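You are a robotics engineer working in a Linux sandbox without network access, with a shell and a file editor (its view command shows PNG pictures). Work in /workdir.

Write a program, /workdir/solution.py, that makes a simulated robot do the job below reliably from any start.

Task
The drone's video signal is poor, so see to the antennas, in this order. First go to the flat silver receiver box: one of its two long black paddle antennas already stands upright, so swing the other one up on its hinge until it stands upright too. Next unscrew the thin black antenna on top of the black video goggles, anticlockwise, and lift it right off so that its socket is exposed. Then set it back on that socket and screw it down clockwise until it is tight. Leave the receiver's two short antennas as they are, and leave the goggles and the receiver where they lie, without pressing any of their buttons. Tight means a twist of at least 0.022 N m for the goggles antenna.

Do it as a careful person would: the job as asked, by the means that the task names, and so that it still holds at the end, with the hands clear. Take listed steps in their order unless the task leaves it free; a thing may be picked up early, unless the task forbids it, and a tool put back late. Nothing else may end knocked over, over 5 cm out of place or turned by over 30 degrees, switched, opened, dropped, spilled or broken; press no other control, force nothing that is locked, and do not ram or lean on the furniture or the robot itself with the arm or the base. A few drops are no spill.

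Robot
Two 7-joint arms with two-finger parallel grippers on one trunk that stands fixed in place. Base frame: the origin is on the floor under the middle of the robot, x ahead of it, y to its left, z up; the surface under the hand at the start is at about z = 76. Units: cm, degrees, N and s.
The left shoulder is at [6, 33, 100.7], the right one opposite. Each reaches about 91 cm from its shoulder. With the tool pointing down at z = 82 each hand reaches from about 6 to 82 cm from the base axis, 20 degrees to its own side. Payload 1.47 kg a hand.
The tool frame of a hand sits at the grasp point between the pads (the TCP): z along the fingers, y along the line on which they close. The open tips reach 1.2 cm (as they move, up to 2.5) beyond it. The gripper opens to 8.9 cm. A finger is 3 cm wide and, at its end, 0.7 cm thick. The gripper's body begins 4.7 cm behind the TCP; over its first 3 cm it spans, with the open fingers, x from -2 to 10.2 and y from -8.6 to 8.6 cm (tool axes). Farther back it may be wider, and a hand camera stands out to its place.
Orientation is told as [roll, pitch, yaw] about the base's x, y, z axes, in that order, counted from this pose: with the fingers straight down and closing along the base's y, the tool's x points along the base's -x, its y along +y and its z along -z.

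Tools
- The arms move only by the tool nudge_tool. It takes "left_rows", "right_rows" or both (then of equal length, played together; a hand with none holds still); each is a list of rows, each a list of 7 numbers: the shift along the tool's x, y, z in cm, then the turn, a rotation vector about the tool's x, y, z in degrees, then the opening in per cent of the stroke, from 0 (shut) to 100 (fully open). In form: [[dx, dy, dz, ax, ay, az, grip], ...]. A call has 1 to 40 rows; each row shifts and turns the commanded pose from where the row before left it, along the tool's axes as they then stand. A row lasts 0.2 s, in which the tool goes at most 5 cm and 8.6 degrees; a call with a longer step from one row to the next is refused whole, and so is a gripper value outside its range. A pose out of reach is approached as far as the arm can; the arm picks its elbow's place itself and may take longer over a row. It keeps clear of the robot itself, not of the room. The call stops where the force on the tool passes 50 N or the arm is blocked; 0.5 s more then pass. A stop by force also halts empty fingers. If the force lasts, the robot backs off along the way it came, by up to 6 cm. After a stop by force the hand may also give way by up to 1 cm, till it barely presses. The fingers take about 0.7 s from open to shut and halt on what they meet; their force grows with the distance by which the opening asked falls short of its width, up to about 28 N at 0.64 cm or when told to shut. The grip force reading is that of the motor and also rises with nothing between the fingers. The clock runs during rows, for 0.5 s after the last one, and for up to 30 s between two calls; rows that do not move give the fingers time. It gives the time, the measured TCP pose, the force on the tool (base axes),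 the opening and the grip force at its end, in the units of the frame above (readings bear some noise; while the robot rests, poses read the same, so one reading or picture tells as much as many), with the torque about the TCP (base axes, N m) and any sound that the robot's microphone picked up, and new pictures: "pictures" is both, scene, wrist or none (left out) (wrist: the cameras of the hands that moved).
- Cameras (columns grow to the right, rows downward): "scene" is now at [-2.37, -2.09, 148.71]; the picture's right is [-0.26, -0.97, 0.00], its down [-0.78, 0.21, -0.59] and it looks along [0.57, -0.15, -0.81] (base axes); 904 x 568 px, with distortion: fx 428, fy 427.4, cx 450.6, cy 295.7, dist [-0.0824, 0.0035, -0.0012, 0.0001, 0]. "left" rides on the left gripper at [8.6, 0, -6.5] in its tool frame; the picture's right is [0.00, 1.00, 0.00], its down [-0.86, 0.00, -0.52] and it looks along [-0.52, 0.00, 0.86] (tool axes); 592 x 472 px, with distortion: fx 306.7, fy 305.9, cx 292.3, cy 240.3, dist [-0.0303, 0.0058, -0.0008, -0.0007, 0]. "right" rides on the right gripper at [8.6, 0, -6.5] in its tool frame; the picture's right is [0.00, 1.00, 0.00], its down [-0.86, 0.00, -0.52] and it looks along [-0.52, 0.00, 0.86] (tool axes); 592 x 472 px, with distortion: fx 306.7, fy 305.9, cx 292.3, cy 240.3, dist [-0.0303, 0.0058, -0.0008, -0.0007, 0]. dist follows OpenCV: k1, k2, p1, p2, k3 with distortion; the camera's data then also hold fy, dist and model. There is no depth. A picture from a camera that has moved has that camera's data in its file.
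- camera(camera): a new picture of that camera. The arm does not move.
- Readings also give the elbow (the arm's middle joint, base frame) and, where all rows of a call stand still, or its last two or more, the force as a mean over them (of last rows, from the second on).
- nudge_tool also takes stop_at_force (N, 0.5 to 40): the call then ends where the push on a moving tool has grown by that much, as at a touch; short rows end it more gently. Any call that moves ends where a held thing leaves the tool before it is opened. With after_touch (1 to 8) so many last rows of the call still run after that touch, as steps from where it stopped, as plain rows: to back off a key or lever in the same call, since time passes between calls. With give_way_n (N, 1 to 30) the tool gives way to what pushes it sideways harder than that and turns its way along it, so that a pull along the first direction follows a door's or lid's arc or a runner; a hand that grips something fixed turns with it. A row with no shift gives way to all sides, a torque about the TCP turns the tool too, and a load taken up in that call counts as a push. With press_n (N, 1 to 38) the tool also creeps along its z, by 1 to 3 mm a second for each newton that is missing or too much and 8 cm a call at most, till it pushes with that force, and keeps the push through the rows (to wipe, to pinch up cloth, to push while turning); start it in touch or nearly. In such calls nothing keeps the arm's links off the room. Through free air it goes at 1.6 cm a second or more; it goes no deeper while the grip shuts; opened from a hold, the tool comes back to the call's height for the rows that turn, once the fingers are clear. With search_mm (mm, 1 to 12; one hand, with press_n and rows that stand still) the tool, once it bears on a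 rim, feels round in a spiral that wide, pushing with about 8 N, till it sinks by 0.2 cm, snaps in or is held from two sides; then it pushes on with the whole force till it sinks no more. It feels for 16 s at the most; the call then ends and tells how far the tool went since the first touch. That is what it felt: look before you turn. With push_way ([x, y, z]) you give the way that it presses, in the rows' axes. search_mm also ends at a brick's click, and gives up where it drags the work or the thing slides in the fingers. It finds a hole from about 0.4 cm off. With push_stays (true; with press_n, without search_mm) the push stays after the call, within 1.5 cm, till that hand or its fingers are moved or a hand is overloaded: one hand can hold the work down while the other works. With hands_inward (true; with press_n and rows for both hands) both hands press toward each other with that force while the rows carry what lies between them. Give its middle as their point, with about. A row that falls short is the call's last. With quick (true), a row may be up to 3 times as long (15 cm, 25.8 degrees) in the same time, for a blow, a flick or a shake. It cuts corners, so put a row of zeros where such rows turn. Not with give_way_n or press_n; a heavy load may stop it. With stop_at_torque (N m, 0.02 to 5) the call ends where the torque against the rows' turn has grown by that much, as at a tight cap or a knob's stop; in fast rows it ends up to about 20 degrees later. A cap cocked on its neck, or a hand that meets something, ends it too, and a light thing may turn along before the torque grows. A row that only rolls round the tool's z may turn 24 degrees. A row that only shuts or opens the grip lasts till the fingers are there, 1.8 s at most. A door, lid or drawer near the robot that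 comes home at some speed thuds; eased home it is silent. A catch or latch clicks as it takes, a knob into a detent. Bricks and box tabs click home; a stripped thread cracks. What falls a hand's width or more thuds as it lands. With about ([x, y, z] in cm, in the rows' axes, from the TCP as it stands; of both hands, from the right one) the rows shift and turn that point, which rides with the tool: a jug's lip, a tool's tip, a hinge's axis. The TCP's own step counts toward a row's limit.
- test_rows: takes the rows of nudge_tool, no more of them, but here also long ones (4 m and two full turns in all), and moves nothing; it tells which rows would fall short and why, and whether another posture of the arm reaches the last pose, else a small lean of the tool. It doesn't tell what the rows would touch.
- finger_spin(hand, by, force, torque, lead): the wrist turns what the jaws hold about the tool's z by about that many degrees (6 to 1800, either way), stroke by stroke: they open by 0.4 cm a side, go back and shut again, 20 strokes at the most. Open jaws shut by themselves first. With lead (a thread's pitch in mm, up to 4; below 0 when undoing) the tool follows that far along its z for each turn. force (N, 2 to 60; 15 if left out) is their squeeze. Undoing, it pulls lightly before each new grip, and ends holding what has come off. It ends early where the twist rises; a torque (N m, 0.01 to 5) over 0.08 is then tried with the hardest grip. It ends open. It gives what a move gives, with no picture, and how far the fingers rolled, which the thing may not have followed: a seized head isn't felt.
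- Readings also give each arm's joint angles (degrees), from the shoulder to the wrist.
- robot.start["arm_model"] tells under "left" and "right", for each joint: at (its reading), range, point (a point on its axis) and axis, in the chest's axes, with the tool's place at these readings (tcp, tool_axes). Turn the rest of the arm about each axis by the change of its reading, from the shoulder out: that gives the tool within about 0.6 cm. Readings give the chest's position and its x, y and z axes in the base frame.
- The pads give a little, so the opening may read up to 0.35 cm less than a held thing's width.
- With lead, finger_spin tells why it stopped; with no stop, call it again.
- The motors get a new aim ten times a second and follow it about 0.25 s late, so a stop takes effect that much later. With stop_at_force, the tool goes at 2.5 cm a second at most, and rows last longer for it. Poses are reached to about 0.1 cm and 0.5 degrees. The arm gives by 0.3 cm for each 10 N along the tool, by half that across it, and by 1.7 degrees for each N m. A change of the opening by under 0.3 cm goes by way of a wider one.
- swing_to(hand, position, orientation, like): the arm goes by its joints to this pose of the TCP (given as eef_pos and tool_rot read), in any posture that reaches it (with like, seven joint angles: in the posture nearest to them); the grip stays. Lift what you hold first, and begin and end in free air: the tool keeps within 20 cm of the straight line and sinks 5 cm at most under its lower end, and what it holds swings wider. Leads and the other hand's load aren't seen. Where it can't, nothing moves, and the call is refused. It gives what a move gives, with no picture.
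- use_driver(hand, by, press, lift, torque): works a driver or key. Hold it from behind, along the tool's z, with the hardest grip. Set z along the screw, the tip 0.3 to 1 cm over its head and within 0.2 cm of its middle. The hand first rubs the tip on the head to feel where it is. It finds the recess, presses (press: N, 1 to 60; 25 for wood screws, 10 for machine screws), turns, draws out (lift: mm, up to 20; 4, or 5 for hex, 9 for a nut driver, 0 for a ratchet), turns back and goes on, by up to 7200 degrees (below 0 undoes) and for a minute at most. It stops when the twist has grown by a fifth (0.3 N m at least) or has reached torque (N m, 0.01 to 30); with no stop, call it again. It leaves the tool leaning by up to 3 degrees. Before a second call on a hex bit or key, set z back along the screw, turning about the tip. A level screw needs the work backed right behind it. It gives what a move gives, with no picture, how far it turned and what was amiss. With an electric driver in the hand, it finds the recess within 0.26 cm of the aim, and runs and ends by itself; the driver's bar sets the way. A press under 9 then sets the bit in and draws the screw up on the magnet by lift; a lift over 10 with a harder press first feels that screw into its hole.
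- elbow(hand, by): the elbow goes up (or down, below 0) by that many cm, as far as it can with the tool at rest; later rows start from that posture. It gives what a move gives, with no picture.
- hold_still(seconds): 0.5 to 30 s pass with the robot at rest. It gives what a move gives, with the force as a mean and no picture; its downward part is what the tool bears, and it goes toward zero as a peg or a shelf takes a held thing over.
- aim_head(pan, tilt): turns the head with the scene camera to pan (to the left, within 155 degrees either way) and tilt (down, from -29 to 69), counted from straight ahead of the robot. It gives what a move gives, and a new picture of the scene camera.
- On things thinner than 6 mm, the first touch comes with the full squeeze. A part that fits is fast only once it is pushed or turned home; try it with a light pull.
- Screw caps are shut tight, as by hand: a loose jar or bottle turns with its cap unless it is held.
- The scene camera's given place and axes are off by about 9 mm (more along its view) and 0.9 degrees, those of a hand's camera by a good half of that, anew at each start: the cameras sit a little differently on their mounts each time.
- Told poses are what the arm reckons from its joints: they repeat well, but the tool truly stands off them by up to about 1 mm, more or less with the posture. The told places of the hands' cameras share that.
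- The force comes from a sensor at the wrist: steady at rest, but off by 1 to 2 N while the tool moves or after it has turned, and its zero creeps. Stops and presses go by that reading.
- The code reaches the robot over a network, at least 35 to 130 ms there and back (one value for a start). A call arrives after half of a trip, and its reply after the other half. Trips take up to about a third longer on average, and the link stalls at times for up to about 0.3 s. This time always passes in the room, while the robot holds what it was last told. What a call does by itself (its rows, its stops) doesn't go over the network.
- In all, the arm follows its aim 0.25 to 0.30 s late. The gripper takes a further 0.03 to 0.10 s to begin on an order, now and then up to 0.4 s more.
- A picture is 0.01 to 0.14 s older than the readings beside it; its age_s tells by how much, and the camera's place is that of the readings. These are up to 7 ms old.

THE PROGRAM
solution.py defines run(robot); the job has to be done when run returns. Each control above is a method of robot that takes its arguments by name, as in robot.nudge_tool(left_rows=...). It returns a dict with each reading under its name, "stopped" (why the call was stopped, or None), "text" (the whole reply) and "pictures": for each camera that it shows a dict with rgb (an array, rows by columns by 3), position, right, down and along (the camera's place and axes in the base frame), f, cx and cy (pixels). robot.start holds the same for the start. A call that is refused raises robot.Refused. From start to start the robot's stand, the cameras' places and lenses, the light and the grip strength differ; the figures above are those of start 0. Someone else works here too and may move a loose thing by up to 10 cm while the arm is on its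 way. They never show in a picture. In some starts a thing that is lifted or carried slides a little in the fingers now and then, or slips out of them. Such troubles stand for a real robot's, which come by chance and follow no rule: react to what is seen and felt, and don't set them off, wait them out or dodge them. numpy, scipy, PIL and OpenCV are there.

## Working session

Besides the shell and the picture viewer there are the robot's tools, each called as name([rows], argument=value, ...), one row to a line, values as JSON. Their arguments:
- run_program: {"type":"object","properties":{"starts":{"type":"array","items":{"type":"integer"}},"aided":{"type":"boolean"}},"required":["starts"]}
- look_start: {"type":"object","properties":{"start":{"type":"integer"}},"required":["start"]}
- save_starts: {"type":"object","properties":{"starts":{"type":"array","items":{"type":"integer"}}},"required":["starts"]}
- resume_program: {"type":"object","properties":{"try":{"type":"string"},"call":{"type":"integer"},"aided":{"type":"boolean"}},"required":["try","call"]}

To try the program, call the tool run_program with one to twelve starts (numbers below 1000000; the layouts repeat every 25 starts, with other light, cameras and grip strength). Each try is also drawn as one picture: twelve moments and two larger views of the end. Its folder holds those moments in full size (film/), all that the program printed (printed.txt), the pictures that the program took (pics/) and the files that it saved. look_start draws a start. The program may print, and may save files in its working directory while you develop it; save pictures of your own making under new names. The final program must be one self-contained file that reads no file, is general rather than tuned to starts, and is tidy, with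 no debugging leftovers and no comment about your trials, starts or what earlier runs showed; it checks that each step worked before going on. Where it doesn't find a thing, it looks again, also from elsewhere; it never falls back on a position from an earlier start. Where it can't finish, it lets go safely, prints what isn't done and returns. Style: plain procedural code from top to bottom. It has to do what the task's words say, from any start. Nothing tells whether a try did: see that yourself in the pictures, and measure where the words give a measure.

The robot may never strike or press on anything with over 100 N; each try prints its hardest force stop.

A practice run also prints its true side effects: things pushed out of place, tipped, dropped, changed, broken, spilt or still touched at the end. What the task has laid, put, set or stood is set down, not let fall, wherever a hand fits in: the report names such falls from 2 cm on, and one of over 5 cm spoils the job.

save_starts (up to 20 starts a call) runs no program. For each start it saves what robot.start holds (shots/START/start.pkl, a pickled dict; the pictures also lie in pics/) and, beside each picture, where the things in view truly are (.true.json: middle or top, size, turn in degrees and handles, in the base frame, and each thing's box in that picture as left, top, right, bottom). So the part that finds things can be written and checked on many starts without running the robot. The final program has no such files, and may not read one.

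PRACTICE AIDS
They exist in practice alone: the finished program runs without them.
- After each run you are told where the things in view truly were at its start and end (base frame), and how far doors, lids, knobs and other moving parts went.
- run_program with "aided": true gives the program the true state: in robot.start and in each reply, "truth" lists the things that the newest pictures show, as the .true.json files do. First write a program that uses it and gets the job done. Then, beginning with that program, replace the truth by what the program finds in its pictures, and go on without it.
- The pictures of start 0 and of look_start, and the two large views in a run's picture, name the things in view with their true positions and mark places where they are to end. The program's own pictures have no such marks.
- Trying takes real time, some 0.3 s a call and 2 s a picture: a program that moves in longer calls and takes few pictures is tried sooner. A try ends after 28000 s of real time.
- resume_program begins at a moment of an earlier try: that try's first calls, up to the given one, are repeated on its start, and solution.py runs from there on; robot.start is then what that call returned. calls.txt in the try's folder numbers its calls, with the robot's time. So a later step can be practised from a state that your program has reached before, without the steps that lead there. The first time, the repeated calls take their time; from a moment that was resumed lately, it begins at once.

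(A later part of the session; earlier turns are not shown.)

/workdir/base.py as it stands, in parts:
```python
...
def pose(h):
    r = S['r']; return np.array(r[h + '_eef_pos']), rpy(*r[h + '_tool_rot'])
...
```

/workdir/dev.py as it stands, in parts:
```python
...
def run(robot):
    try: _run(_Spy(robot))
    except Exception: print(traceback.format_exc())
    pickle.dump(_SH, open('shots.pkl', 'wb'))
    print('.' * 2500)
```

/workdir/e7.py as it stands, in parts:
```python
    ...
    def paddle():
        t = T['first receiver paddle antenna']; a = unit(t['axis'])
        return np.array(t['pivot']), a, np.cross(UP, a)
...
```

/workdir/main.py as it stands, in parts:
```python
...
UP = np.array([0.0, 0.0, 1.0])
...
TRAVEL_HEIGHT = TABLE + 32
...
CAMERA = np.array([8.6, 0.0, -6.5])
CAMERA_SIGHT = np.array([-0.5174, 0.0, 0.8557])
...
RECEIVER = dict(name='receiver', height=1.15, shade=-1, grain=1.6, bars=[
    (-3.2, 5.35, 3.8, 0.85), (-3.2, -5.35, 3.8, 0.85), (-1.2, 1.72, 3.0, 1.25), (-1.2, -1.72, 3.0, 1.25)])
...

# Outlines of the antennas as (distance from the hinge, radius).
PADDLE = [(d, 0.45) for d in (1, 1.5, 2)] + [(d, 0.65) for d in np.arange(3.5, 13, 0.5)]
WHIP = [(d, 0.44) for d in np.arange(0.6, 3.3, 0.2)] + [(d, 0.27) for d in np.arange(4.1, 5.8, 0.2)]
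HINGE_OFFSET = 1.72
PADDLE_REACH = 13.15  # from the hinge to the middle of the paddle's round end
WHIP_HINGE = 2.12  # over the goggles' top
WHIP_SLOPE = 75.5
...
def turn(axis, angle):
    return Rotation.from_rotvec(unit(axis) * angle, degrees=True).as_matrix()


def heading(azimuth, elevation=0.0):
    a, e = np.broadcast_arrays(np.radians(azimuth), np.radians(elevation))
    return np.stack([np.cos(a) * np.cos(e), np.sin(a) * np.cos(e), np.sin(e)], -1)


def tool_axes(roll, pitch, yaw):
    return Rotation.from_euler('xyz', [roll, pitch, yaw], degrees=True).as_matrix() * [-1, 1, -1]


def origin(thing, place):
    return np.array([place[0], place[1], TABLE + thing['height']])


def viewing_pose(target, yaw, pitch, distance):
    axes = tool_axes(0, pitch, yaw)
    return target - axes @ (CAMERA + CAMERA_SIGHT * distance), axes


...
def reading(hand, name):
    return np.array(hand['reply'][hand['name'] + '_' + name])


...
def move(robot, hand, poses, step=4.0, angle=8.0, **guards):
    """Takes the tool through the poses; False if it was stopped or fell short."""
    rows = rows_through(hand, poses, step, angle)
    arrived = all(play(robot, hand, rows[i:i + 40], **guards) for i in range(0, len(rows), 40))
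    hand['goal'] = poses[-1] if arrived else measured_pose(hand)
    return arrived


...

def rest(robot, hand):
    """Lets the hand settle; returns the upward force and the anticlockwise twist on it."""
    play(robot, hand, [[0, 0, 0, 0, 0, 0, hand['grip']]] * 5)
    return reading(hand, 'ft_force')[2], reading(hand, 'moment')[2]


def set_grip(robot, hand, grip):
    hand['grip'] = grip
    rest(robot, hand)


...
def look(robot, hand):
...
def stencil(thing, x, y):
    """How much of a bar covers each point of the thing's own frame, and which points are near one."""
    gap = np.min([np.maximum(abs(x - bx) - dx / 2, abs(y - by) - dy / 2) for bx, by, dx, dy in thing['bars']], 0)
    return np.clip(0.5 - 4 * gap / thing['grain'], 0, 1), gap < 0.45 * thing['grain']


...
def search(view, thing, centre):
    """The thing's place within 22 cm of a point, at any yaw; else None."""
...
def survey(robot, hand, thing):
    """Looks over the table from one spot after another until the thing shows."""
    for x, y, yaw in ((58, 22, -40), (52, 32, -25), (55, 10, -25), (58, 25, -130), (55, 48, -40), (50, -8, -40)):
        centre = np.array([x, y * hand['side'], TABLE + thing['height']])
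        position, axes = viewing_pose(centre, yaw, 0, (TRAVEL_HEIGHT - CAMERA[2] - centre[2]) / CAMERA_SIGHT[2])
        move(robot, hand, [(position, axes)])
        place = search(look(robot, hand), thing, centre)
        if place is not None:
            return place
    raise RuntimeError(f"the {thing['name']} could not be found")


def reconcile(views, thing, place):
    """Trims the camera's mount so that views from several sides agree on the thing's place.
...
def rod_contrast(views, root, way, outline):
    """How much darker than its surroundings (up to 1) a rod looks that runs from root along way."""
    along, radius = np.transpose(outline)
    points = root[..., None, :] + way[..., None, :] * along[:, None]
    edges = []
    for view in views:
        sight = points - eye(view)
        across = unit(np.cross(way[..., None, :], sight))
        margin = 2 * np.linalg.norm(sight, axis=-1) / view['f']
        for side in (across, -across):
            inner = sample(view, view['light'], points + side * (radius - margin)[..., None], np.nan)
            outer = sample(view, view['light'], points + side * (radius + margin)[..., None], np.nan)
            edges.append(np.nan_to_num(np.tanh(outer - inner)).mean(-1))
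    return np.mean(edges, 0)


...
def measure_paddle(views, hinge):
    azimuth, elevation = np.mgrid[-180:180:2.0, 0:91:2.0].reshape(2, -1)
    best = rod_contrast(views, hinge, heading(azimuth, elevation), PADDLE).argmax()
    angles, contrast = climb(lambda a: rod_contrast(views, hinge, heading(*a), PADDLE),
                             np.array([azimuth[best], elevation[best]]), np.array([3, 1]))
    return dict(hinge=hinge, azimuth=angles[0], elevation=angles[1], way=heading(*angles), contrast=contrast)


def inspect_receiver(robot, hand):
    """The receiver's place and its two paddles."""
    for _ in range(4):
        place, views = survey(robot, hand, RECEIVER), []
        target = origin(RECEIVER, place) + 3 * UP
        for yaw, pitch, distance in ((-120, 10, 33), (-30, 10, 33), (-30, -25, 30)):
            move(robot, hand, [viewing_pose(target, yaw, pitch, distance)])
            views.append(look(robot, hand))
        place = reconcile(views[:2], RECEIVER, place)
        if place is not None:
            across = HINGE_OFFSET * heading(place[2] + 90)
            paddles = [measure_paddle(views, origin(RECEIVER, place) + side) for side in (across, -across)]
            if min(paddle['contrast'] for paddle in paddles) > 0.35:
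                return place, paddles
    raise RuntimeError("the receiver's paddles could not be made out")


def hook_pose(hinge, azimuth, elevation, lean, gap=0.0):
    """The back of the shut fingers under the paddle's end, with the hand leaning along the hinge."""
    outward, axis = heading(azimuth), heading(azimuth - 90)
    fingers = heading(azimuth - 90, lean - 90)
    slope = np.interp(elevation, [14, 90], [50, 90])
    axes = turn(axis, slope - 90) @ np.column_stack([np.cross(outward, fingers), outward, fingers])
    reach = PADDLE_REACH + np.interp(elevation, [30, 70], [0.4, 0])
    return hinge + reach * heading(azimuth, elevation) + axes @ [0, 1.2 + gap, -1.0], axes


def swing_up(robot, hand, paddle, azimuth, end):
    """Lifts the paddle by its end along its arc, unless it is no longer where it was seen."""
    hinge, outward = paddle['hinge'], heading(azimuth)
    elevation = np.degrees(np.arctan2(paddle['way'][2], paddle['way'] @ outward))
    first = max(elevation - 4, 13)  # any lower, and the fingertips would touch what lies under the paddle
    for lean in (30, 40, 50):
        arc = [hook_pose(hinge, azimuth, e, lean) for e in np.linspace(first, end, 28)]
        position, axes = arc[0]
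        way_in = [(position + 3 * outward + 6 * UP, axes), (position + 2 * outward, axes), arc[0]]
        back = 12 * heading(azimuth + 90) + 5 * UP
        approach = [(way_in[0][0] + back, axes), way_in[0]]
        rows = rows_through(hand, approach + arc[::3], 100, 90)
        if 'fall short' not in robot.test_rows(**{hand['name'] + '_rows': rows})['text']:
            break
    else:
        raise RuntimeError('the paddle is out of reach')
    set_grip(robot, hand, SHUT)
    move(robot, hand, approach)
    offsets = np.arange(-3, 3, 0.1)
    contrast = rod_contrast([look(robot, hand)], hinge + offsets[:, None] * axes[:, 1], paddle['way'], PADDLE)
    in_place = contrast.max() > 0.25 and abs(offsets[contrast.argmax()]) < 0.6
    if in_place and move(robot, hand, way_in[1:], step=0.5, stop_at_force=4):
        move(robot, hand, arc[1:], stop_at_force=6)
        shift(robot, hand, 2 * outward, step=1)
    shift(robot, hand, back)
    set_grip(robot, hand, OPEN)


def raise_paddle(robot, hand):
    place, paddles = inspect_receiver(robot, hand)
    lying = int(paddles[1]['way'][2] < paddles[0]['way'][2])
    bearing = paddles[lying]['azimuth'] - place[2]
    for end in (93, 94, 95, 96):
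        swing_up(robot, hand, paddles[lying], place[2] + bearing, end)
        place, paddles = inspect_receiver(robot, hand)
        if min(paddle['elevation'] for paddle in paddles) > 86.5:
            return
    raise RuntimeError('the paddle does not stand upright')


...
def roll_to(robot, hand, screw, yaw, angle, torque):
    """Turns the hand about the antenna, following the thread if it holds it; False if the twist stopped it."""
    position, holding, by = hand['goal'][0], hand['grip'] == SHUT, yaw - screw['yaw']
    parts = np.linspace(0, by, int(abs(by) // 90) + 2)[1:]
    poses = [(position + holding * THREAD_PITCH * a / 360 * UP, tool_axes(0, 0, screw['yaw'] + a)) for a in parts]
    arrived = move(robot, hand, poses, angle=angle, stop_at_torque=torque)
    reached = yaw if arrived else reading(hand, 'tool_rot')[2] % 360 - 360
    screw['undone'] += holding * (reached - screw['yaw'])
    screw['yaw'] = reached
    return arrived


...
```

View /workdir/v/a.png

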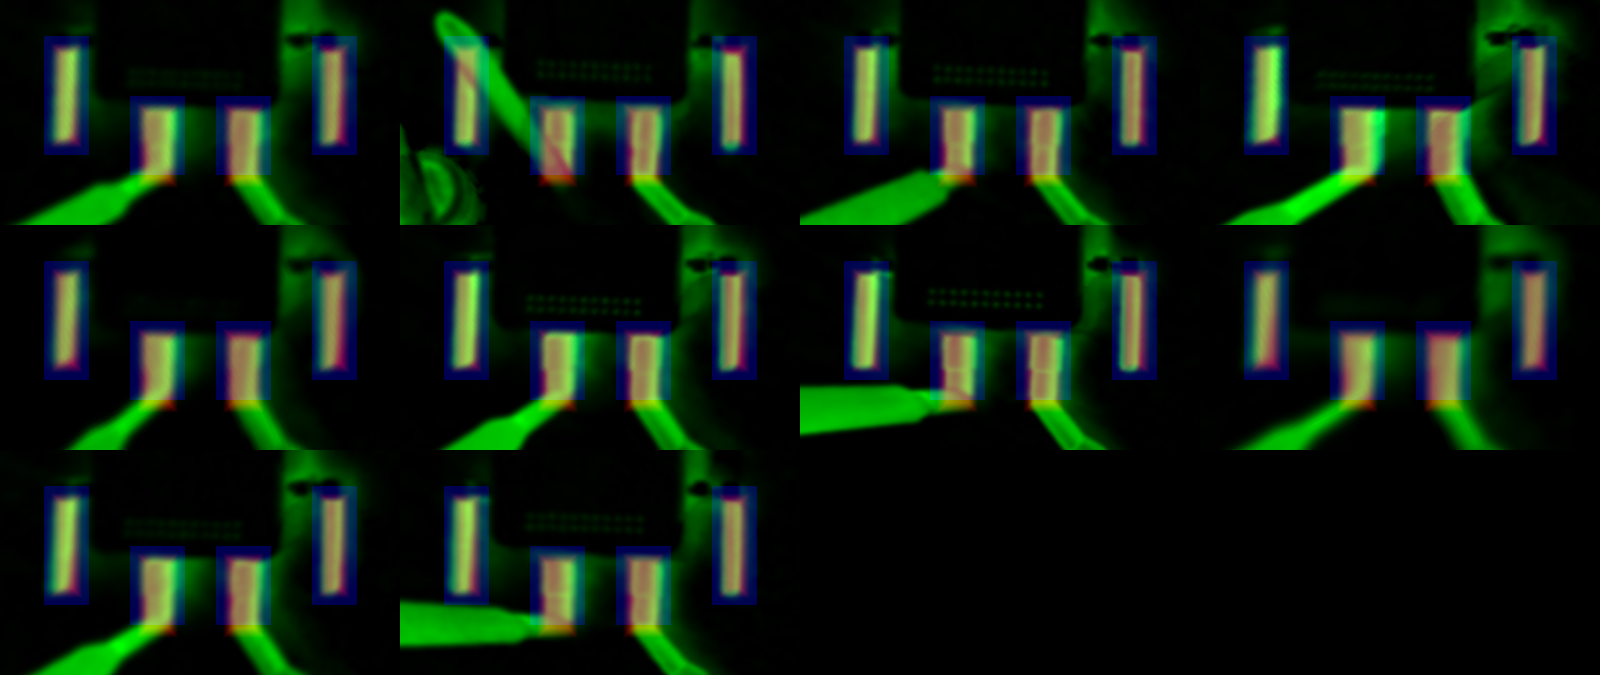

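```bash
cd /workdir && cat > ed.py <<'E'
def ed(*pairs, f='main.py'):
    s=open(f).read()
    for a,b in zip(pairs[::2],pairs[1::2]):
        assert s.count(a)==1,(s.count(a),a)
        s=s.replace(a,b)
    open(f,'w').write(s)
def fn(name,new,f='main.py'):
    import re
    s=open(f).read()
    m=re.search(r'^def %s\(.*?(?=\n\n\n|\Z)'%name,s,re.S|re.M); assert m,name
    s=s[:m.start()]+new.strip('\n')+s[m.end():]
    s=re.sub(r'\n{4,}','\n\n\n',s).rstrip('\n')+'\n'
    open(f,'w').write(s)
E
python3 - <<'E'
from ed import *
ed("gap < 0.45 * thing['grain']","(gap < 0.45 * thing['grain']) & (x < 0)",
"""# Outlines of the antennas as (distance from the hinge, radius).
PADDLE = [(d, 0.45) for d in (1, 1.5, 2)] + [(d, 0.65) for d in np.arange(3.5, 13, 0.5)]
WHIP = [(d, 0.44) for d in np.arange(0.6, 3.3, 0.2)] + [(d, 0.27) for d in np.arange(4.1, 5.8, 0.2)]
""","""# Outlines of the antennas as (distance from the hinge, least radius, greatest radius).
PADDLE = [(d, 0.4, 0.45) for d in (1, 1.5, 2)] + [(d, 0.5, 0.75) for d in np.arange(3.5, 11.5, 0.5)]
WHIP = [(d, 0.42, 0.46) for d in np.arange(0.6, 3.3, 0.2)] + [(d, 0.25, 0.3) for d in np.arange(4.1, 5.8, 0.2)]
""","PADDLE_REACH = 13.15","PADDLE_REACH = 11.7",
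"along, radius = np","along, least, most = np","margin = 2 * np","margin = 1.5 * np","(radius - margin)","(least - margin)","(radius + margin)","(most + margin)",
"""def rest(robot, hand):""","""def travel(robot, hand, pose):
    \"\"\"Moves through free air, turning the way round that the wrist allows.\"\"\"
    position, axes = hand['goal']
    halfway = (position + pose[0]) / 2, turn(UP, (yaw_of(pose[1]) - yaw_of(axes)) / 2) @ axes
    move(robot, hand, [halfway, pose])


def rest(robot, hand, rows=3):""","hand['grip']]] * 5)","hand['grip']]] * rows)",
"""    hand['grip'] = grip
    rest(robot, hand)""","""    hand['grip'] = grip
    rest(robot, hand, 5)""",
"""def origin(""","""def yaw_of(axes):
    return np.degrees(np.arctan2(-axes[0, 1], axes[1, 1])) % 360 - 360


def origin(""",
"reading(hand, 'tool_rot')[2] % 360 - 360","yaw_of(hand['goal'][1])",
"""    rest(robot, hand)
    view =""","""    rest(robot, hand, 1)
    view =""",
"""        position, axes = viewing_pose(centre, yaw, 0, (TRAVEL_HEIGHT - CAMERA[2] - centre[2]) / CAMERA_SIGHT[2])
        move(robot, hand, [(position, axes)])
""","""        travel(robot, hand, viewing_pose(centre, yaw, 0, (TRAVEL_HEIGHT - CAMERA[2] - centre[2]) / CAMERA_SIGHT[2]))
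""",
"    axes = tool_axes(0, pitch, yaw)\n","    axes = tool_axes(0, pitch, np.clip(yaw % 360, 25, 340))\n",
"""    reach = PADDLE_REACH + np.interp(elevation, [30, 70], [0.4, 0])
    return hinge + reach * heading(azimuth, elevation) + axes @ [0, 1.2 + gap, -1.0], axes""",
"""    return hinge + PADDLE_REACH * heading(azimuth, elevation) - axes @ HOOK, axes""",
", lean, gap=0.0)",", lean)",
"WHIP_HINGE =","HOOK = np.array([0.2, -1.07, 1.4])  # where that end rides on the back of the shut fingers\nWHIP_HINGE =",
"(93, 94, 95, 96)","(91, 92, 93, 94)","max(elevation - 4, 13)","max(elevation - 4, 12.5)",
"        place, paddles = inspect_receiver(robot, hand)\n","        place, paddles = inspect_receiver(robot, hand, place)\n")
fn('inspect_receiver','''
def inspect_receiver(robot, hand, place=None):
    """The receiver's place and its two paddles."""
    for _ in range(4):
        if place is None:
            place = survey(robot, hand, RECEIVER)
        views = []
        for bearing, pitch, distance in ((60, 0, 33), (-75, 0, 33), (-50, -25, 30)):
            travel(robot, hand, viewing_pose(origin(RECEIVER, place) + 3 * UP, place[2] + bearing, pitch, distance))
            views.append(look(robot, hand))
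        place = reconcile(views[:2], RECEIVER, place)
        if place is not None:
            across = HINGE_OFFSET * heading(place[2] + 90)
            paddles = [measure_paddle(views, origin(RECEIVER, place) + side) for side in (across, -across)]
            if min(paddle['contrast'] for paddle in paddles) > 0.35:
                return place, paddles
    raise RuntimeError("the receiver's paddles could not be made out")
''')
ed("print('.' * 2500)","print(' ' * 2500 + '.')",f='dev.py')
E
cat main.py dev.py > solution.py
```

```text
(no output)
```

run_program(starts=[1,2], aided=true)

```text
start 1: the program ran to its end; ended at 797 s after 556 calls; force stops 0; side effects: goggles was pushed out of place; head pad was pushed out of place; strap top was pushed out of place; strap left was pushed out of place; goggles antenna is still touched; picture: runs/010_start1/film.png
truly, at the start (base frame, cm): first receiver paddle antenna middle [63.6, 31.1, 78.7], turned to 13.7 degrees (shut 14.0, open 90.0); video goggles middle [48.1, -27.3, 80.3], turned -79.0 degrees; goggles antenna middle [54.1, -21.6, 88.5], turned -79.0 degrees; goggles search button middle [53.4, -20.5, 84.3], slid to -0.0 (shut 0.0, open 0.1); goggles power button middle [54.1, -23.8, 84.2], slid to -0.0 (shut 0.0, open 0.1); goggles channel up button middle [54.4, -25.0, 84.2], slid to -0.0 (shut 0.0, open 0.1); goggles band up button middle [54.7, -26.1, 84.2], slid to -0.0 (shut 0.0, open 0.1); goggles menu button middle [54.9, -27.2, 84.2], slid to -0.0 (shut 0.0, open 0.1); camera power button middle [68.1, -2.7, 90.6], slid to -0.0 (shut 0.0, open 0.1); camera record button middle [65.9, 2.7, 90.6], slid to -0.0 (shut 0.0, open 0.1); goggles band down button middle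 [55.3, -29.2, 84.2], slid to -0.0 (shut 0.0, open 0.1); front right motor middle [68.7, -22.3, 97.0], turned to -0.0 degrees (shut 0.0, open 360.0); first goggles side strap middle [34.6, -21.2, 77.7], its own corners [[40.1, -20.1, 79.5], [38.8, -20.2, 81.6], [30.7, -26.9, 76.3], [33.1, -26.9, 76.3]], 59% lying open; action camera middle [68.1, 0.7, 90.1], turned -90.0 degrees; goggles channel down button middle [55.6, -30.7, 84.2], slid to -0.0 (shut 0.0, open 0.1); goggles top strap middle [37.6, -29.0, 80.2], its own corners [[39.8, -29.6, 84.3], [39.7, -27.2, 84.3], [34.7, -28.6, 76.3], [35.2, -30.9, 76.3]], 61% lying open
truly, at the end (base frame, cm): first receiver paddle antenna middle [60.7, 22.3, 83.7], turned to 90.0 degrees (shut 14.0, open 90.0); video goggles middle [46.3, -21.1, 80.3], turned -134.0 degrees; goggles antenna middle [53.9, -21.8, 88.5], turned -9.0 degrees; goggles search button middle [54.8, -21.4, 84.3], slid to -0.0 (shut 0.0, open 0.1); goggles band up button middle [51.0, -25.7, 84.2], slid to -0.0 (shut 0.0, open 0.1); goggles menu button middle [50.2, -26.6, 84.2], slid to -0.0 (shut 0.0, open 0.1); goggles band down button middle [48.8, -28.0, 84.2], slid to -0.0 (shut 0.0, open 0.1); goggles channel down button middle [47.8, -29.1, 84.2], slid to -0.0 (shut 0.0, open 0.1); transmitter power button middle [68.2, -18.3, 81.7], slid to -0.0 (shut 0.0, open 0.1); goggles top strap middle [40.0, -16.6, 80.2], its own corners [[39.5, -15.7, 84.3], [41.5, -14.2, 84.3], [37.6, -16.8, 76.3], [38.4, -19.1, 76.3]], 43% lying open; front right motor middle [68.7, -22.3, 97.0], turned to -0.0 degrees (shut 0.0, open 360.0); roll gimbal middle [71.7, -23.6, 81.1], turned to -0.0 degrees (shut 0.0, open 25.0); first goggles side strap middle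 [40.0, -11.8, 78.2], its own corners [[47.4, -10.4, 79.5], [46.7, -9.4, 81.6], [33.4, -15.6, 76.3], [35.8, -15.4, 76.3]], 46% lying open; second goggles side strap middle [36.2, -24.2, 77.5], its own corners [[34.3, -22.2, 81.5], [35.9, -22.8, 79.8], [37.0, -21.1, 76.3], [34.7, -21.9, 76.3]], 63% lying open; radio transmitter middle [71.0, -17.1, 78.6], turned -107.0 degrees; goggles head pad middle [35.8, -18.4, 76.3], turned -80.0 degrees
truly, parts that move: first receiver paddle antenna turns from 14 (shut) to 90 (open) degrees: 13.7 at the start, 13.7 to 90 on the way, 90 at the end; goggles search button slides from 0 (shut) to 1 (open) mm: -0 at the start, -0 to -0 on the way, -0 at the end; goggles power button slides from 0 (shut) to 1 (open) mm: -0 at the start, -0 to -0 on the way, -0 at the end; goggles channel up button slides from 0 (shut) to 1 (open) mm: -0 at the start, -0 to -0 on the way, -0 at the end; goggles band up button slides from 0 (shut) to 1 (open) mm: -0 at the start, -0 to -0 on the way, -0 at the end; goggles menu button slides from 0 (shut) to 1 (open) mm: -0 at the start, -0 to -0 on the way, -0 at the end; camera power button slides from 0 (shut) to 1 (open) mm: -0 at the start, -0 to -0 on the way, -0 at the end; camera record button slides from 0 (shut) to 1 (open) mm: -0 at the start, -0 to -0 on the way, -0 at the end
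                                                                                                                                                                                                                                                                                                                                                                                                                                                                                                                                                                                                                                                                                                                                                                                                                                                                                                                                                                                                                                                                                                                                                                                                                                                                                                                                                                                                                                                                                                                                                                                                                                                                                                                                                                                                                                                                                                                                                                                                                                                                                                                                                                                                                                                                                                                                                                                                                                                                                                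                                                                                                  .

start 2: the program ran to its end; ended at 328 s after 194 calls; force stops 0; side effects: none; picture: runs/010_start2/film.png
truly, at the start (base frame, cm): first receiver paddle antenna middle [63.6, 26.1, 78.7], turned to 13.7 degrees (shut 14.0, open 90.0); video goggles middle [48.1, -32.3, 80.3], turned -79.0 degrees; goggles antenna middle [54.1, -26.6, 88.5], turned -79.0 degrees; goggles search button middle [53.4, -25.5, 84.3], slid to -0.0 (shut 0.0, open 0.1); goggles power button middle [54.1, -28.8, 84.2], slid to -0.0 (shut 0.0, open 0.1); goggles channel up button middle [54.4, -30.0, 84.2], slid to -0.0 (shut 0.0, open 0.1); goggles band up button middle [54.7, -31.1, 84.2], slid to -0.0 (shut 0.0, open 0.1); goggles menu button middle [54.9, -32.2, 84.2], slid to -0.0 (shut 0.0, open 0.1); goggles top strap middle [37.6, -34.0, 80.2], its own corners [[39.8, -34.6, 84.3], [39.7, -32.2, 84.3], [34.7, -33.6, 76.3], [35.2, -35.9, 76.3]], 61% lying open; goggles band down button middle [55.3, -34.2, 84.2], slid to -0.0 (shut 0.0, open 0.1); first goggles side strap middle [34.6, -26.2, 77.7], its own corners [[40.1, -25.1, 79.5], [38.8, -25.2, 81.6], [30.7, -31.9, 76.3], [33.1, -31.9, 76.3]], 59% lying open; goggles channel down button middle [55.6, -35.7, 84.2], slid to -0.0 (shut 0.0, open 0.1); front right motor middle [68.7, -27.3, 97.0], turned to -0.0 degrees (shut 0.0, open 360.0); camera power button middle [68.1, -7.7, 90.6], slid to -0.0 (shut 0.0, open 0.1); goggles head pad middle [32.7, -34.9, 76.3], turned -87.0 degrees; camera record button middle [65.9, -2.3, 90.6], slid to -0.0 (shut 0.0, open 0.1)
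truly, at the end (base frame, cm): first receiver paddle antenna middle [60.7, 17.5, 83.7], turned to 90.0 degrees (shut 14.0, open 90.0); video goggles middle [48.3, -31.8, 80.3], turned -76.0 degrees; goggles antenna middle [53.0, -25.7, 88.5], turned 47.0 degrees; goggles top strap middle [37.8, -33.9, 80.2], its own corners [[40.1, -34.6, 84.3], [39.9, -32.2, 84.3], [34.8, -33.4, 76.3], [35.4, -35.7, 76.3]], 62% lying open; goggles search button middle [53.2, -24.8, 84.3], slid to -0.0 (shut 0.0, open 0.1); goggles band down button middle [55.5, -33.4, 84.2], slid to -0.0 (shut 0.0, open 0.1); goggles channel down button middle [55.9, -34.9, 84.2], slid to -0.0 (shut 0.0, open 0.1); first goggles side strap middle [34.5, -26.2, 77.7], its own corners [[39.9, -25.1, 79.5], [38.6, -25.2, 81.6], [30.7, -31.8, 76.3], [33.1, -31.8, 76.3]], 62% lying open; goggles head pad middle [32.8, -34.8, 76.3], turned -85.0 degrees; front right motor middle [68.7, -27.3, 97.0], turned to -0.0 degrees (shut 0.0, open 360.0); second goggles side strap middle [37.9, -41.9, 77.4], its own corners [[42.8, -42.6, 81.5], [44.1, -41.5, 79.8], [33.8, -37.5, 76.3], [31.5, -38.1, 76.3]], 75% lying open; front left motor middle [68.7, 18.7, 97.0], turned to -0.0 degrees (shut 0.0, open 360.0); first receiver stub antenna middle [56.3, 19.7, 77.2], turned to -0.0 degrees (shut 0.0, open 90.0); second receiver paddle antenna middle [61.8, 14.3, 83.9], turned to 90.0 degrees (shut 13.0, open 90.0); video receiver middle [54.9, 13.6, 77.0], turned -73.0 degrees; transmitter power button middle [68.2, -23.3, 81.7], slid to -0.0 (shut 0.0, open 0.1)
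truly, parts that move: first receiver paddle antenna turns from 14 (shut) to 90 (open) degrees: 13.7 at the start, 13.7 to 90 on the way, 90 at the end; goggles search button slides from 0 (shut) to 1 (open) mm: -0 at the start, -0 to -0 on the way, -0 at the end; goggles power button slides from 0 (shut) to 1 (open) mm: -0 at the start, -0 to -0 on the way, -0 at the end; goggles channel up button slides from 0 (shut) to 1 (open) mm: -0 at the start, -0 to -0 on the way, -0 at the end; goggles band up button slides from 0 (shut) to 1 (open) mm: -0 at the start, -0 to -0 on the way, -0 at the end; goggles menu button slides from 0 (shut) to 1 (open) mm: -0 at the start, -0 to -0 on the way, -0 at the end; goggles band down button slides from 0 (shut) to 1 (open) mm: -0 at the start, -0 to -0 on the way, -0 at the end; goggles channel down button slides from 0 (shut) to 1 (open) mm: -0 at the start, -0 to -0 on the way, -0 at the end
                                                                                                                                                                                                                                                                                                                                                                                                                                                                                                                                                                                                                                                                                                                                                                                                                                                                                                                                                                                                                                                                                                                                                                                                                                                                                                                                                                                                                                                                                                            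                                                                                                                                                                                                                                                                                                                                                                                                                                                                                                                                                                                                                                                                                                                                                                                                                                                                                                                                                                                                                                                                                      .
```

```bash
cd /workdir; sed -n '/test every/,$p' runs/010_start2/printed.txt | grep -v ' r 1 .*w 8.8\| l 1 \|pic\[' | sed 's/np.float64//; s/array//; s/TRUTH //' | cut -c1-150 | head -175
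```

```text
  test every row is in reach
  #31 l 5 [48.87, 24.47, 94.71] [0.2, -25.1, -24.9] [0.1, 0.0, -0.2] -0.01 w 0.0  
  #32 l 10 [66.29, 35.35, 86.08] [-44.0, -22.3, 0.6] [0.7, 0.1, -0.2] -0.09 w 0.0  
  #35 l 18 [65.19, 32.62, 80.15] [-44.0, -22.3, 0.7] [-0.6, 0.0, 0.2] 0.07 w 0.0  
  #36 l 27 [61.68, 22.28, 90.61] [-3.3, -30.6, -18.3] [0.3, 0.2, 0.2] -0.01 w 0.0 stopped in row 27 (left hand): the force on the tool changed by as m
  #37 l 3 [62.38, 24.27, 90.53] [-3.3, -30.6, -18.2] [0.3, 0.1, -0.2] 0.0 w 0.0  
  #38 l 4 [51.06, 28.23, 95.53] [-3.2, -30.8, -18.3] [0.0, -0.2, -0.5] 0.02 w 0.0  
  #39 l 5 [51.09, 28.25, 95.54] [-3.2, -30.7, -18.2] [0.3, 0.0, -0.4] 0.0 w 8.87  
  #40 l 33 [61.44, 10.2, 101.72] [0.0, -0.2, 85.9] [0.3, -0.4, 0.1] -0.07 w 8.87  
      first receiver paddle antenna [61.7, 20.0, 83.5] 75.4
      second receiver paddle antenna [62.2, 15.3, 83.9] 90.0
      second receiver stub antenna [60.3, 10.5, 77.2] -0.0
      video receiver [55.3, 14.4, 77.0] -70.0 0 [76.0, 78.0]
      receiver power switch [51.9, 9.0, 77.1] 0.0
      first receiver stub antenna [56.5, 20.5, 77.2] -0.0
  #43 l 30 [56.57, 24.99, 101.74] [0.1, 0.2, -49.1] [0.6, -0.4, -0.7] -0.03 w 8.87  
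  #46 l 6 [49.0, 24.5, 94.53] [0.0, -25.2, -23.9] [0.2, -0.2, -0.3] 0.02 w 8.87  
> climb (([61.6 , 16.87, 21.81]), (0.8793912538722463))
> climb (([61.61, 16.89, 21.42]), (0.8213801723483547))
> climb (([61.61, 16.89, 21.64, -0.28,  0.07]), (0.8504107033735617))
> reconcile (([61.61, 16.89, 21.64]), array([ 8.43,  0.58, -6.57]))
> climb (([64.44, 75.42]), (0.6069002747535706))
> climb (([-210.65,   89.56]), (0.7109668850898743))
  test every row is in reach
  #50 l 5 [49.0, 24.54, 94.51] [0.0, -25.0, -24.1] [0.2, 0.0, -0.1] 0.0 w 0.0  
  #51 l 7 [63.75, 26.14, 95.23] [-11.1, -29.5, -18.4] [0.4, 0.5, -0.6] -0.02 w 0.0  
  #54 l 17 [62.57, 23.3, 89.28] [-11.0, -29.6, -18.4] [0.1, 0.1, 0.1] -0.01 w 0.0  
  #55 l 27 [60.91, 19.4, 90.08] [-0.1, -29.9, -23.7] [0.4, 0.6, 0.5] 0.01 w 0.0  
  #56 l 2 [61.7, 21.17, 90.05] [-0.1, -29.9, -23.8] [-0.1, 0.1, 0.2] 0.01 w 0.0  
  #57 l 4 [50.71, 25.98, 95.1] [0.0, -30.1, -23.7] [0.2, 0.2, 0.2] 0.0 w 0.0  
  #58 l 5 [50.73, 25.97, 95.09] [0.0, -30.1, -23.7] [0.0, -0.1, 0.3] 0.02 w 8.87  
  #59 l 33 [60.51, 8.54, 101.74] [0.1, 0.0, 81.6] [0.1, -0.1, 0.7] -0.06 w 8.87  
      first receiver paddle antenna [60.7, 17.5, 83.7] 90.0
      second receiver paddle antenna [61.8, 14.3, 83.9] 90.0
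      second receiver stub antenna [59.7, 9.6, 77.2] -0.0
      video receiver [54.9, 13.6, 77.0] -73.0 0 [76.0, 78.0]
      receiver power switch [51.2, 8.4, 77.1] 0.0
      first receiver stub antenna [56.3, 19.7, 77.2] -0.0
  #62 l 30 [56.67, 23.66, 101.71] [0.1, 0.1, -53.0] [0.2, -0.2, 0.3] -0.02 w 8.87  
  #65 l 6 [49.01, 23.79, 94.45] [0.2, -24.9, -28.5] [0.0, -0.1, 0.3] 0.02 w 8.87  
> climb (([61.27, 15.91, 19.55]), (0.8762971034293789))
> climb (([61.26, 15.86, 18.85]), (0.8277131383691109))
> climb (([61.26, 15.89, 19.29, -0.33,  0.05]), (0.8512662602211958))
> reconcile (([61.26, 15.89, 19.29]), array([ 8.43,  0.57, -6.58]))
> climb (([-203.58,   90.16]), (0.6267499327659607))
> climb (([-266.96,   89.76]), (0.6548264622688293))
  #68 l 7 [38.0, 29.96, 107.91] [0.2, -25.1, -28.6] [0.2, 0.1, 0.3] -0.01 w 8.87  
  #69 l 0 [38.05, 29.99, 108.02] [-0.2, 0.1, -40.1] [-0.3, 0.0, -0.1] -0.02 w 8.87  
  #70 r 6 [50.61, -15.77, 108.01] [0.1, 0.1, -39.9] [-0.6, 0.0, 0.6] 0.0 w 8.87  
> climb (([ 53.55, -26.99,  10.91]), (0.8206068540748052))
> survey [ 53.55 -26.99  10.91]
  #73 r 6 [53.6, -26.98, 95.38] [0.2, 0.2, -30.0] [0.0, 0.3, 0.5] 0.0 w 8.87  
> climb (([ 53.66, -26.87,  10.96]), (0.9343046944940414))
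  #76 r 15 [53.66, -26.82, 88.27] [0.2, 0.1, -30.0] [-0.2, 0.0, 0.3] -0.01 w 8.87  
  #80 r 16 [53.67, -26.76, 88.3] [-0.3, -0.3, 89.9] [0.0, 0.1, 0.5] 0.0 w 8.87  
  #83 r 4 [53.63, -26.77, 88.29] [-0.1, -0.1, 150.3] [-0.3, 0.5, 0.5] -0.01 w 8.87  
> climb (([ 53.65, -26.81,  11.04]), (0.8656362671349719))
> climb (([ 53.61, -26.77,  10.81]), (0.9578076291237615))
> climb (([ 53.6 , -26.76,  11.  ]), (0.8857889723727531))
> climb (([ 53.62, -26.78,  10.89,  -0.1 ,  -0.43]), (0.9013026025214849))
> reconcile (([ 53.62, -26.78,  10.89]), array([ 8.72,  0.01, -6.2 ]))
> straddle_antenna ({'place': ([ 53.62, -26.78,  10.89]), 'yaw': -210, 'end': -30, 'undone': 0.0}, np.int64(22))
  #86 r 5 [53.62, -26.81, 88.27] [-0.2, -0.2, 150.0] [-0.3, 0.3, 0.3] 0.0 w 8.87  
  #87 r 4 [53.66, -26.78, 88.27] [0.0, -0.1, -157.8] [-0.3, -0.2, -0.1] 0.0 w 8.87  
> climb (([ 53.63, -26.76,  11.18]), (0.8766426336012928))
  #91 r 5 [53.62, -26.64, 88.29] [-0.2, 0.1, -158.1] [0.0, -0.7, -0.1] -0.01 w 1.08  
  #92 r 17 [53.61, -26.63, 88.32] [-0.1, 0.0, -29.7] [0.8, -0.3, -0.8] 0.01 w 1.08  
  #93 r 3 [53.61, -26.63, 88.32] [-0.1, 0.0, -29.8] [1.2, 0.0, -1.0] 0.01 w 1.08  
  #94 r 1 [53.57, -26.64, 88.38] [0.0, 0.1, -29.8] [0.5, -0.7, -3.7] -0.01 w 1.08  
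  #95 r 3 [53.63, -26.69, 88.45] [0.1, 0.0, -29.8] [0.2, -0.9, -3.6] 0.01 w 1.08  
  #96 r 1 [53.74, -26.64, 88.38] [0.0, -0.1, -29.8] [2.1, -0.1, 0.2] 0.01 w 1.08  
> holds_on True
  #97 r 5 [53.57, -26.7, 88.27] [0.2, 0.1, -29.8] [0.6, -0.8, -1.0] 0.0 w 8.87  
  #98 r 12 [53.63, -26.63, 88.25] [-0.1, 0.2, 149.9] [-0.6, 1.2, 1.1] 0.0 w 8.87  
      video goggles [48.3, -32.1, 80.3] -79.0 0 [75.8, 84.8]
      goggles antenna [53.2, -26.3, 88.5] 49.0 0 [84.6, 92.4]
      goggles search button [53.5, -25.3, 84.3] -0.0
      goggles power button [54.2, -28.7, 84.2] -0.0
      goggles channel up button [54.5, -29.8, 84.2] -0.0
      goggles band up button [54.8, -30.9, 84.2] -0.0
      goggles menu button [55.0, -32.1, 84.2] -0.0
      goggles band down button [55.4, -34.0, 84.2] -0.0
      goggles channel down button [55.7, -35.5, 84.2] -0.0
> climb (([ 53.74, -26.63,  11.05]), (0.8988117807613947))
  #102 r 5 [53.71, -26.54, 88.27] [-0.2, 0.2, 150.2] [-0.4, 0.5, 1.4] 0.0 w 1.08  
  #103 r 24 [53.69, -26.52, 88.31] [0.1, 0.1, -30.0] [0.5, -0.2, -0.6] 0.01 w 1.08  
  #104 r 3 [53.69, -26.51, 88.31] [0.1, 0.0, -30.1] [0.7, 0.0, -1.2] 0.02 w 1.08  
  #105 r 1 [53.65, -26.55, 88.43] [0.1, 0.0, -30.1] [0.1, -0.6, -4.0] 0.01 w 1.08  
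  #106 r 3 [53.7, -26.53, 88.5] [0.2, 0.0, -30.1] [0.5, -0.3, -4.1] 0.01 w 1.08  
  #107 r 1 [53.78, -26.5, 88.4] [0.1, 0.0, -30.1] [1.7, 0.6, -0.1] 0.01 w 1.08  
> holds_on True
  #108 r 5 [53.73, -26.53, 88.26] [0.1, 0.1, -30.1] [0.3, -0.1, -1.2] 0.01 w 8.83  
  #109 r 12 [53.69, -26.51, 88.27] [-0.2, 0.2, 150.0] [-0.6, 0.5, 1.1] -0.01 w 8.83  
      video goggles [48.4, -32.0, 80.3] -79.0 0 [75.8, 84.8]
      goggles antenna [54.3, -26.8, 88.5] -132.0 0 [84.6, 92.5]
      goggles search button [53.6, -25.1, 84.3] -0.0
      goggles power button [54.4, -28.5, 84.3] -0.0
      goggles channel up button [54.7, -29.6, 84.2] -0.0
      goggles band up button [55.0, -30.8, 84.2] -0.0
      goggles menu button [55.2, -31.9, 84.2] -0.0
      goggles band down button [55.6, -33.9, 84.2] -0.0
      goggles channel down button [55.9, -35.4, 84.2] -0.0
> climb (([ 53.88, -26.46,  11.08]), (0.8960920236826155))
  #113 r 5 [53.86, -26.35, 88.25] [-0.1, 0.2, 150.2] [-0.3, 0.3, 1.2] -0.01 w 1.08  
  #114 r 24 [53.86, -26.38, 88.29] [0.0, 0.0, -30.1] [1.0, -0.3, -1.3] 0.01 w 1.08  
  #115 r 3 [53.86, -26.38, 88.29] [0.0, 0.0, -30.2] [0.9, -0.3, -1.2] 0.01 w 1.08  
  #116 r 1 [53.79, -26.43, 88.36] [0.1, 0.0, -30.2] [0.4, -1.2, -3.7] 0.01 w 1.08  
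  #117 r 3 [53.82, -26.37, 88.52] [0.2, -0.1, -30.2] [0.6, -0.7, -3.5] 0.0 w 1.08  
  #118 r 1 [53.94, -26.34, 88.33] [0.0, -0.1, -30.1] [1.1, -0.2, -0.4] 0.0 w 1.08  
> holds_on True
  #119 r 5 [53.88, -26.37, 88.29] [0.1, 0.1, -30.0] [0.3, -0.8, -1.2] 0.0 w 8.83  
  #120 r 12 [53.81, -26.36, 88.25] [-0.3, 0.0, 149.8] [-0.4, 0.8, 1.0] -0.01 w 8.83  
      video goggles [48.4, -31.9, 80.3] -77.0 0 [75.8, 84.8]
      goggles antenna [53.3, -26.0, 88.6] 47.0 0 [84.6, 92.5]
      goggles search button [53.5, -25.0, 84.3] -0.0
      goggles power button [54.3, -28.3, 84.2] -0.0
      goggles channel up button [54.6, -29.5, 84.2] -0.0
      goggles band up button [55.0, -30.6, 84.2] -0.0
      goggles menu button [55.2, -31.7, 84.2] -0.0
      goggles band down button [55.6, -33.7, 84.2] -0.0
      goggles channel down button [56.0, -35.2, 84.2] -0.0
> climb (([ 53.79, -26.31,  12.12]), (0.8855227602442253))
  #124 r 5 [53.73, -26.21, 88.26] [-0.3, 0.0, 150.1] [-0.7, 0.5, 1.3] -0.01 w 1.08  
  #125 r 24 [53.81, -26.19, 88.29] [0.3, -0.1, -29.8] [0.8, -0.4, -1.1] 0.01 w 1.08  
  #126 r 3 [53.81, -26.19, 88.29] [0.2, -0.1, -29.9] [1.0, -0.5, -1.3] 0.0 w 1.08  
  #127 r 1 [53.8, -26.22, 88.6] [0.2, -0.1, -29.9] [0.3, -0.5, -1.3] 0.01 w 1.08  
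  #128 r 3 [53.79, -26.23, 88.57] [0.2, -0.1, -29.9] [0.6, -0.5, -1.0] 0.0 w 1.08  
  #129 r 1 [53.77, -26.2, 88.27] [0.2, -0.1, -29.9] [0.8, -0.3, -1.3] 0.01 w 1.08  
> holds_on False
  #130 r 1 [53.77, -26.2, 88.27] [0.2, -0.1, -29.9] [0.7, -0.4, -1.4] 0.01 w 1.08  
      video goggles [48.5, -31.9, 80.3] -76.0 0 [75.8, 84.8]
      goggles antenna [54.1, -26.5, 88.6] -133.0 1 [84.6, 92.5]
      goggles search button [53.4, -24.8, 84.3] -0.0
      goggles band up button [55.0, -30.4, 84.3] -0.0
      goggles menu button [55.2, -31.5, 84.3] -0.0
      goggles band down button [55.7, -33.5, 84.2] -0.0
      goggles channel down button [56.1, -34.9, 84.2] -0.0
  #132 r 10 [53.74, -26.27, 93.26] [0.2, -0.1, -30.0] [0.3, -0.2, -1.3] 0.0 w 1.08  
  #133 r 1 [53.75, -26.26, 93.24] [0.2, -0.1, -30.0] [0.1, -0.3, -1.4] 0.01 w 1.08  
      goggles antenna [54.1, -26.6, 93.6] -133.0 1 [89.6, 97.5]
      goggles power button [54.3, -28.2, 84.3] -0.0
      goggles channel up button [54.6, -29.3, 84.2] -0.0
      goggles band up button [54.9, -30.4, 84.2] -0.0
      goggles menu button [55.2, -31.5, 84.2] -0.0
> socket_shows True
  #135 r 8 [53.75, -26.24, 89.23] [0.2, 0.0, -29.9] [0.4, -0.4, -1.2] 0.01 w 1.08  
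  #136 r 1 [53.77, -26.24, 89.27] [0.2, -0.1, -29.9] [0.5, -0.4, -1.2] 0.01 w 1.08  
      goggles antenna [54.1, -26.6, 89.6] -133.0 1 [85.6, 93.5]
  #138 r 6 [53.79, -26.23, 88.27] [0.1, -0.1, -29.9] [-0.8, 0.0, 2.4] 0.0 w 1.08  
  #139 r 1 [53.79, -26.23, 88.27] [0.1, -0.1, -29.9] [-0.1, 0.1, 2.7] 0.01 w 1.08  
      video goggles [48.4, -31.9, 80.3] -76.0 0 [75.8, 84.8]
      goggles antenna [54.1, -26.5, 88.6] -133.0 0 [84.6, 92.5]
      goggles search button [53.4, -24.9, 84.2] -0.0
      goggles menu button [55.2, -31.6, 84.2] -0.0
      goggles channel down button [56.0, -35.0, 84.2] -0.0
  #141 r 5 [53.78, -26.25, 88.26] [0.1, -0.1, -49.8] [-0.6, -0.2, 3.2] 0.0 w 1.08  
  #142 r 4 [53.75, -26.26, 88.26] [0.0, 0.0, -69.7] [0.0, 0.1, 2.9] 0.01 w 1.08  
  #143 r 4 [53.73, -26.26, 88.26] [0.0, 0.0, -89.8] [-2.2, -1.2, 3.4] 0.01 w 1.08  
  #144 r 5 [53.76, -26.26, 88.25] [0.1, 0.2, -109.8] [-0.4, 0.2, 3.4] 0.0 w 1.08  
  #145 r 5 [53.73, -26.24, 88.25] [0.1, 0.2, -130.0] [-1.0, 0.0, 2.9] 0.0 w 1.08  
  #146 r 5 [53.77, -26.22, 88.24] [0.1, 0.2, -149.9] [-0.3, -0.1, 2.7] 0.01 w 1.08  
  #147 r 5 [53.74, -26.19, 88.24] [0.1, 0.2, -170.0] [-0.4, 0.4, 2.7] 0.01 w 1.08  
  #148 r 5 [53.73, -26.18, 88.24] [-0.1, 0.3, 170.0] [1.0, 1.7, 2.3] 0.0 w 1.08  
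  #149 r 5 [53.71, -26.2, 88.23] [-0.2, 0.0, 150.0] [0.5, 0.4, 0.2] 0.0 w 1.08  
  #150 r 5 [53.71, -26.22, 88.22] [-0.2, 0.0, 149.9] [0.0, 0.0, 0.2] 0.0 w 8.87  
  #151 r 12 [53.74, -26.28, 88.17] [0.1, 0.2, -29.7] [0.3, -0.4, -1.2] -0.01 w 8.87  
      video goggles [48.5, -31.9, 80.3] -77.0 0 [75.8, 84.8]
      goggles antenna [53.3, -25.9, 88.5] 47.0 0 [84.6, 92.5]
      goggles search button [53.5, -24.9, 84.3] -0.0
      goggles power button [54.3, -28.3, 84.2] -0.0
      goggles channel up button [54.7, -29.4, 84.2] -0.0
      goggles band up button [55.0, -30.5, 84.2] -0.0
      goggles menu button [55.2, -31.7, 84.2] -0.0
      goggles band down button [55.7, -33.6, 84.2] -0.0
      goggles channel down button [56.0, -35.1, 84.2] -0.0
```

```bash
cd /workdir && cat > lg.sh <<'E'
#!/bin/bash
# lg.sh RUN FROM TO
sed -n "/^  #$2 /,/^  #$3 /p" runs/$1/printed.txt | grep -v ' [lr] 1 .*w 8.8\|pic\[\|button\|stub\|switch\|second rec\|^ *\.$' | sed 's/np.float64//; s/array//; s/TRUTH //; s/, / /g; s/  */ /g' | cut -c1-${4:-130}
E
chmod +x lg.sh; grep '#36' runs/010_start2/printed.txt; ./lg.sh 010_start2 178 999 200; echo; grep -n 'stopped\|holds' runs/010_start1/printed.txt | cut -c1-250 | head -14
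```

```text
  #36 l 27 [61.68, 22.28, 90.61] [-3.3, -30.6, -18.3] [0.3, 0.2, 0.2] -0.01 w 0.0 stopped in row 27 (left hand): the force on the tool changed by as much as was asked; the commanded pose now lies on the row's line, as far along as the tool got ["stopped in row 27 (left hand): the force on the tool changed by as much as was asked; the commanded pose now lies on the row's line, as far along as the tool got"]
 #178 r 14 [53.52 -26.07 88.29] [-0.1 0.2 170.2] [-0.3 -0.1 0.3] 0.01 w 1.08 
 #179 r 14 [53.52 -26.09 88.31] [-0.1 0.2 150.4] [0.2 -0.3 -0.4] -0.01 w 1.08 stopped in row 14 (right hand): the torque grew by the amount asked; the commanded pose is now the measured one ['stopped 
 #180 r 3 [53.52 -26.08 88.31] [-0.1 0.2 150.5] [0.6 -0.3 -0.5] 0.0 w 1.08 
 #181 r 5 [53.52 -26.06 88.31] [-0.1 0.2 150.5] [0.2 0.1 -0.5] 0.01 w 8.87 
 #182 r 3 [53.52 -26.06 88.31] [-0.1 0.2 150.5] [0.2 0.2 -0.5] 0.01 w 8.87 
 video goggles [48.3 -31.8 80.3] -76.0 0 [75.8 84.8]
 goggles antenna [52.9 -25.7 88.5] 47.0 0 [84.5 92.4]
 #185 r 5 [53.52 -26.07 88.3] [-0.2 0.2 150.5] [0.2 -0.1 -0.5] 0.0 w 1.08 
 #186 r 1 [53.52 -26.07 88.3] [-0.2 0.2 150.1] [0.2 -0.5 0.0] 0.06 w 1.08 stopped in row 1 (right hand): the torque grew by the amount asked; the commanded pose is now the measured one ['stopped in ro
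 #187 r 3 [53.52 -26.07 88.3] [-0.2 0.2 150.1] [0.5 -0.4 0.1] 0.05 w 1.08 
 #188 r 5 [53.52 -26.07 88.3] [-0.2 0.2 150.2] [-0.1 0.2 0.1] -0.01 w 8.87 
 #189 r 3 [53.52 -26.07 88.3] [-0.2 0.2 150.2] [-0.2 0.1 0.1] -0.01 w 8.87 
 goggles antenna [53.0 -25.7 88.5] 47.0 0 [84.5 92.4]
The antenna is tight at 0.060 N m. 539.8993018668815
 #192 r 3 [53.49 -26.11 98.23] [-0.2 0.2 150.2] [0.5 0.2 -0.3] 0.0 w 8.87 
 #193 r 7 [37.96 -30.01 107.94] [-0.3 0.3 150.1] [0.5 0.4 0.2] 0.0 w 8.87 
 #194 r 0 [38.0 -30.03 107.98] [0.1 0.2 -39.9] [0.8 -0.6 -0.9] 0.01 w 8.87 

46:  #36 l 27 [61.89, 27.96, 90.4] [-4.9, -30.3, -17.7] [0.5, 1.0, 1.4] -0.07 w 0.0 stopped in row 25 (left hand): the force on the tool changed by as much as was asked; the commanded pose now lies on the row's line, as far along as the tool got ["st
141:> holds_on True
163:> holds_on True
185:> holds_on True
207:> holds_on False
272:  #179 r 14 [53.72, -21.37, 88.28] [-0.2, 0.1, 150.8] [0.1, 0.2, 0.2] 0.0 w 1.09 stopped in row 14 (right hand): the torque grew by the amount asked; the commanded pose is now the measured one ['stopped in row 14 (right hand): the torque grew by 
290:  #193 r 14 [53.77, -21.38, 88.33] [0.1, 0.0, -32.0] [0.1, -0.1, 0.1] -0.03 w 1.09 stopped in row 3 (right hand): the torque grew by the amount asked; the commanded pose is now the measured one ['stopped in row 3 (right hand): the torque grew by 
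298:  #200 r 14 [53.76, -21.38, 88.33] [0.1, 0.0, -32.6] [0.2, -0.2, -0.2] -0.01 w 1.09 stopped in row 3 (right hand): the torque grew by the amount asked; the commanded pose is now the measured one ['stopped in row 3 (right hand): the torque grew by
305:  #207 r 14 [53.78, -21.41, 88.33] [0.1, -0.1, -33.8] [0.5, -0.7, 0.0] -0.03 w 1.09 stopped in row 3 (right hand): the torque grew by the amount asked; the commanded pose is now the measured one ['stopped in row 3 (right hand): the torque grew by
318:  #214 r 14 [53.78, -21.39, 88.32] [0.1, -0.1, -35.0] [0.0, -0.8, 0.0] -0.03 w 1.09 stopped in row 3 (right hand): the torque grew by the amount asked; the commanded pose is now the measured one ['stopped in row 3 (right hand): the torque grew by
329:  #221 r 14 [53.77, -21.38, 88.31] [0.2, -0.2, -36.1] [0.4, -0.9, -0.2] 0.0 w 1.09 stopped in row 3 (right hand): the torque grew by the amount asked; the commanded pose is now the measured one ['stopped in row 3 (right hand): the torque grew by 
342:  #228 r 14 [53.77, -21.38, 88.31] [0.1, -0.2, -37.1] [0.7, -0.5, -0.3] -0.02 w 1.12 stopped in row 3 (right hand): the torque grew by the amount asked; the commanded pose is now the measured one ['stopped in row 3 (right hand): the torque grew b
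356:  #235 r 14 [53.76, -21.38, 88.3] [0.1, -0.3, -38.3] [0.2, -0.5, -0.2] -0.02 w 1.09 stopped in row 3 (right hand): the torque grew by the amount asked; the commanded pose is now the measured one ['stopped in row 3 (right hand): the torque grew by
371:  #242 r 14 [53.77, -21.4, 88.3] [0.2, -0.3, -39.5] [0.0, -0.6, -0.1] 0.0 w 1.09 stopped in row 3 (right hand): the torque grew by the amount asked; the commanded pose is now the measured one ['stopped in row 3 (right hand): the torque grew by th
```

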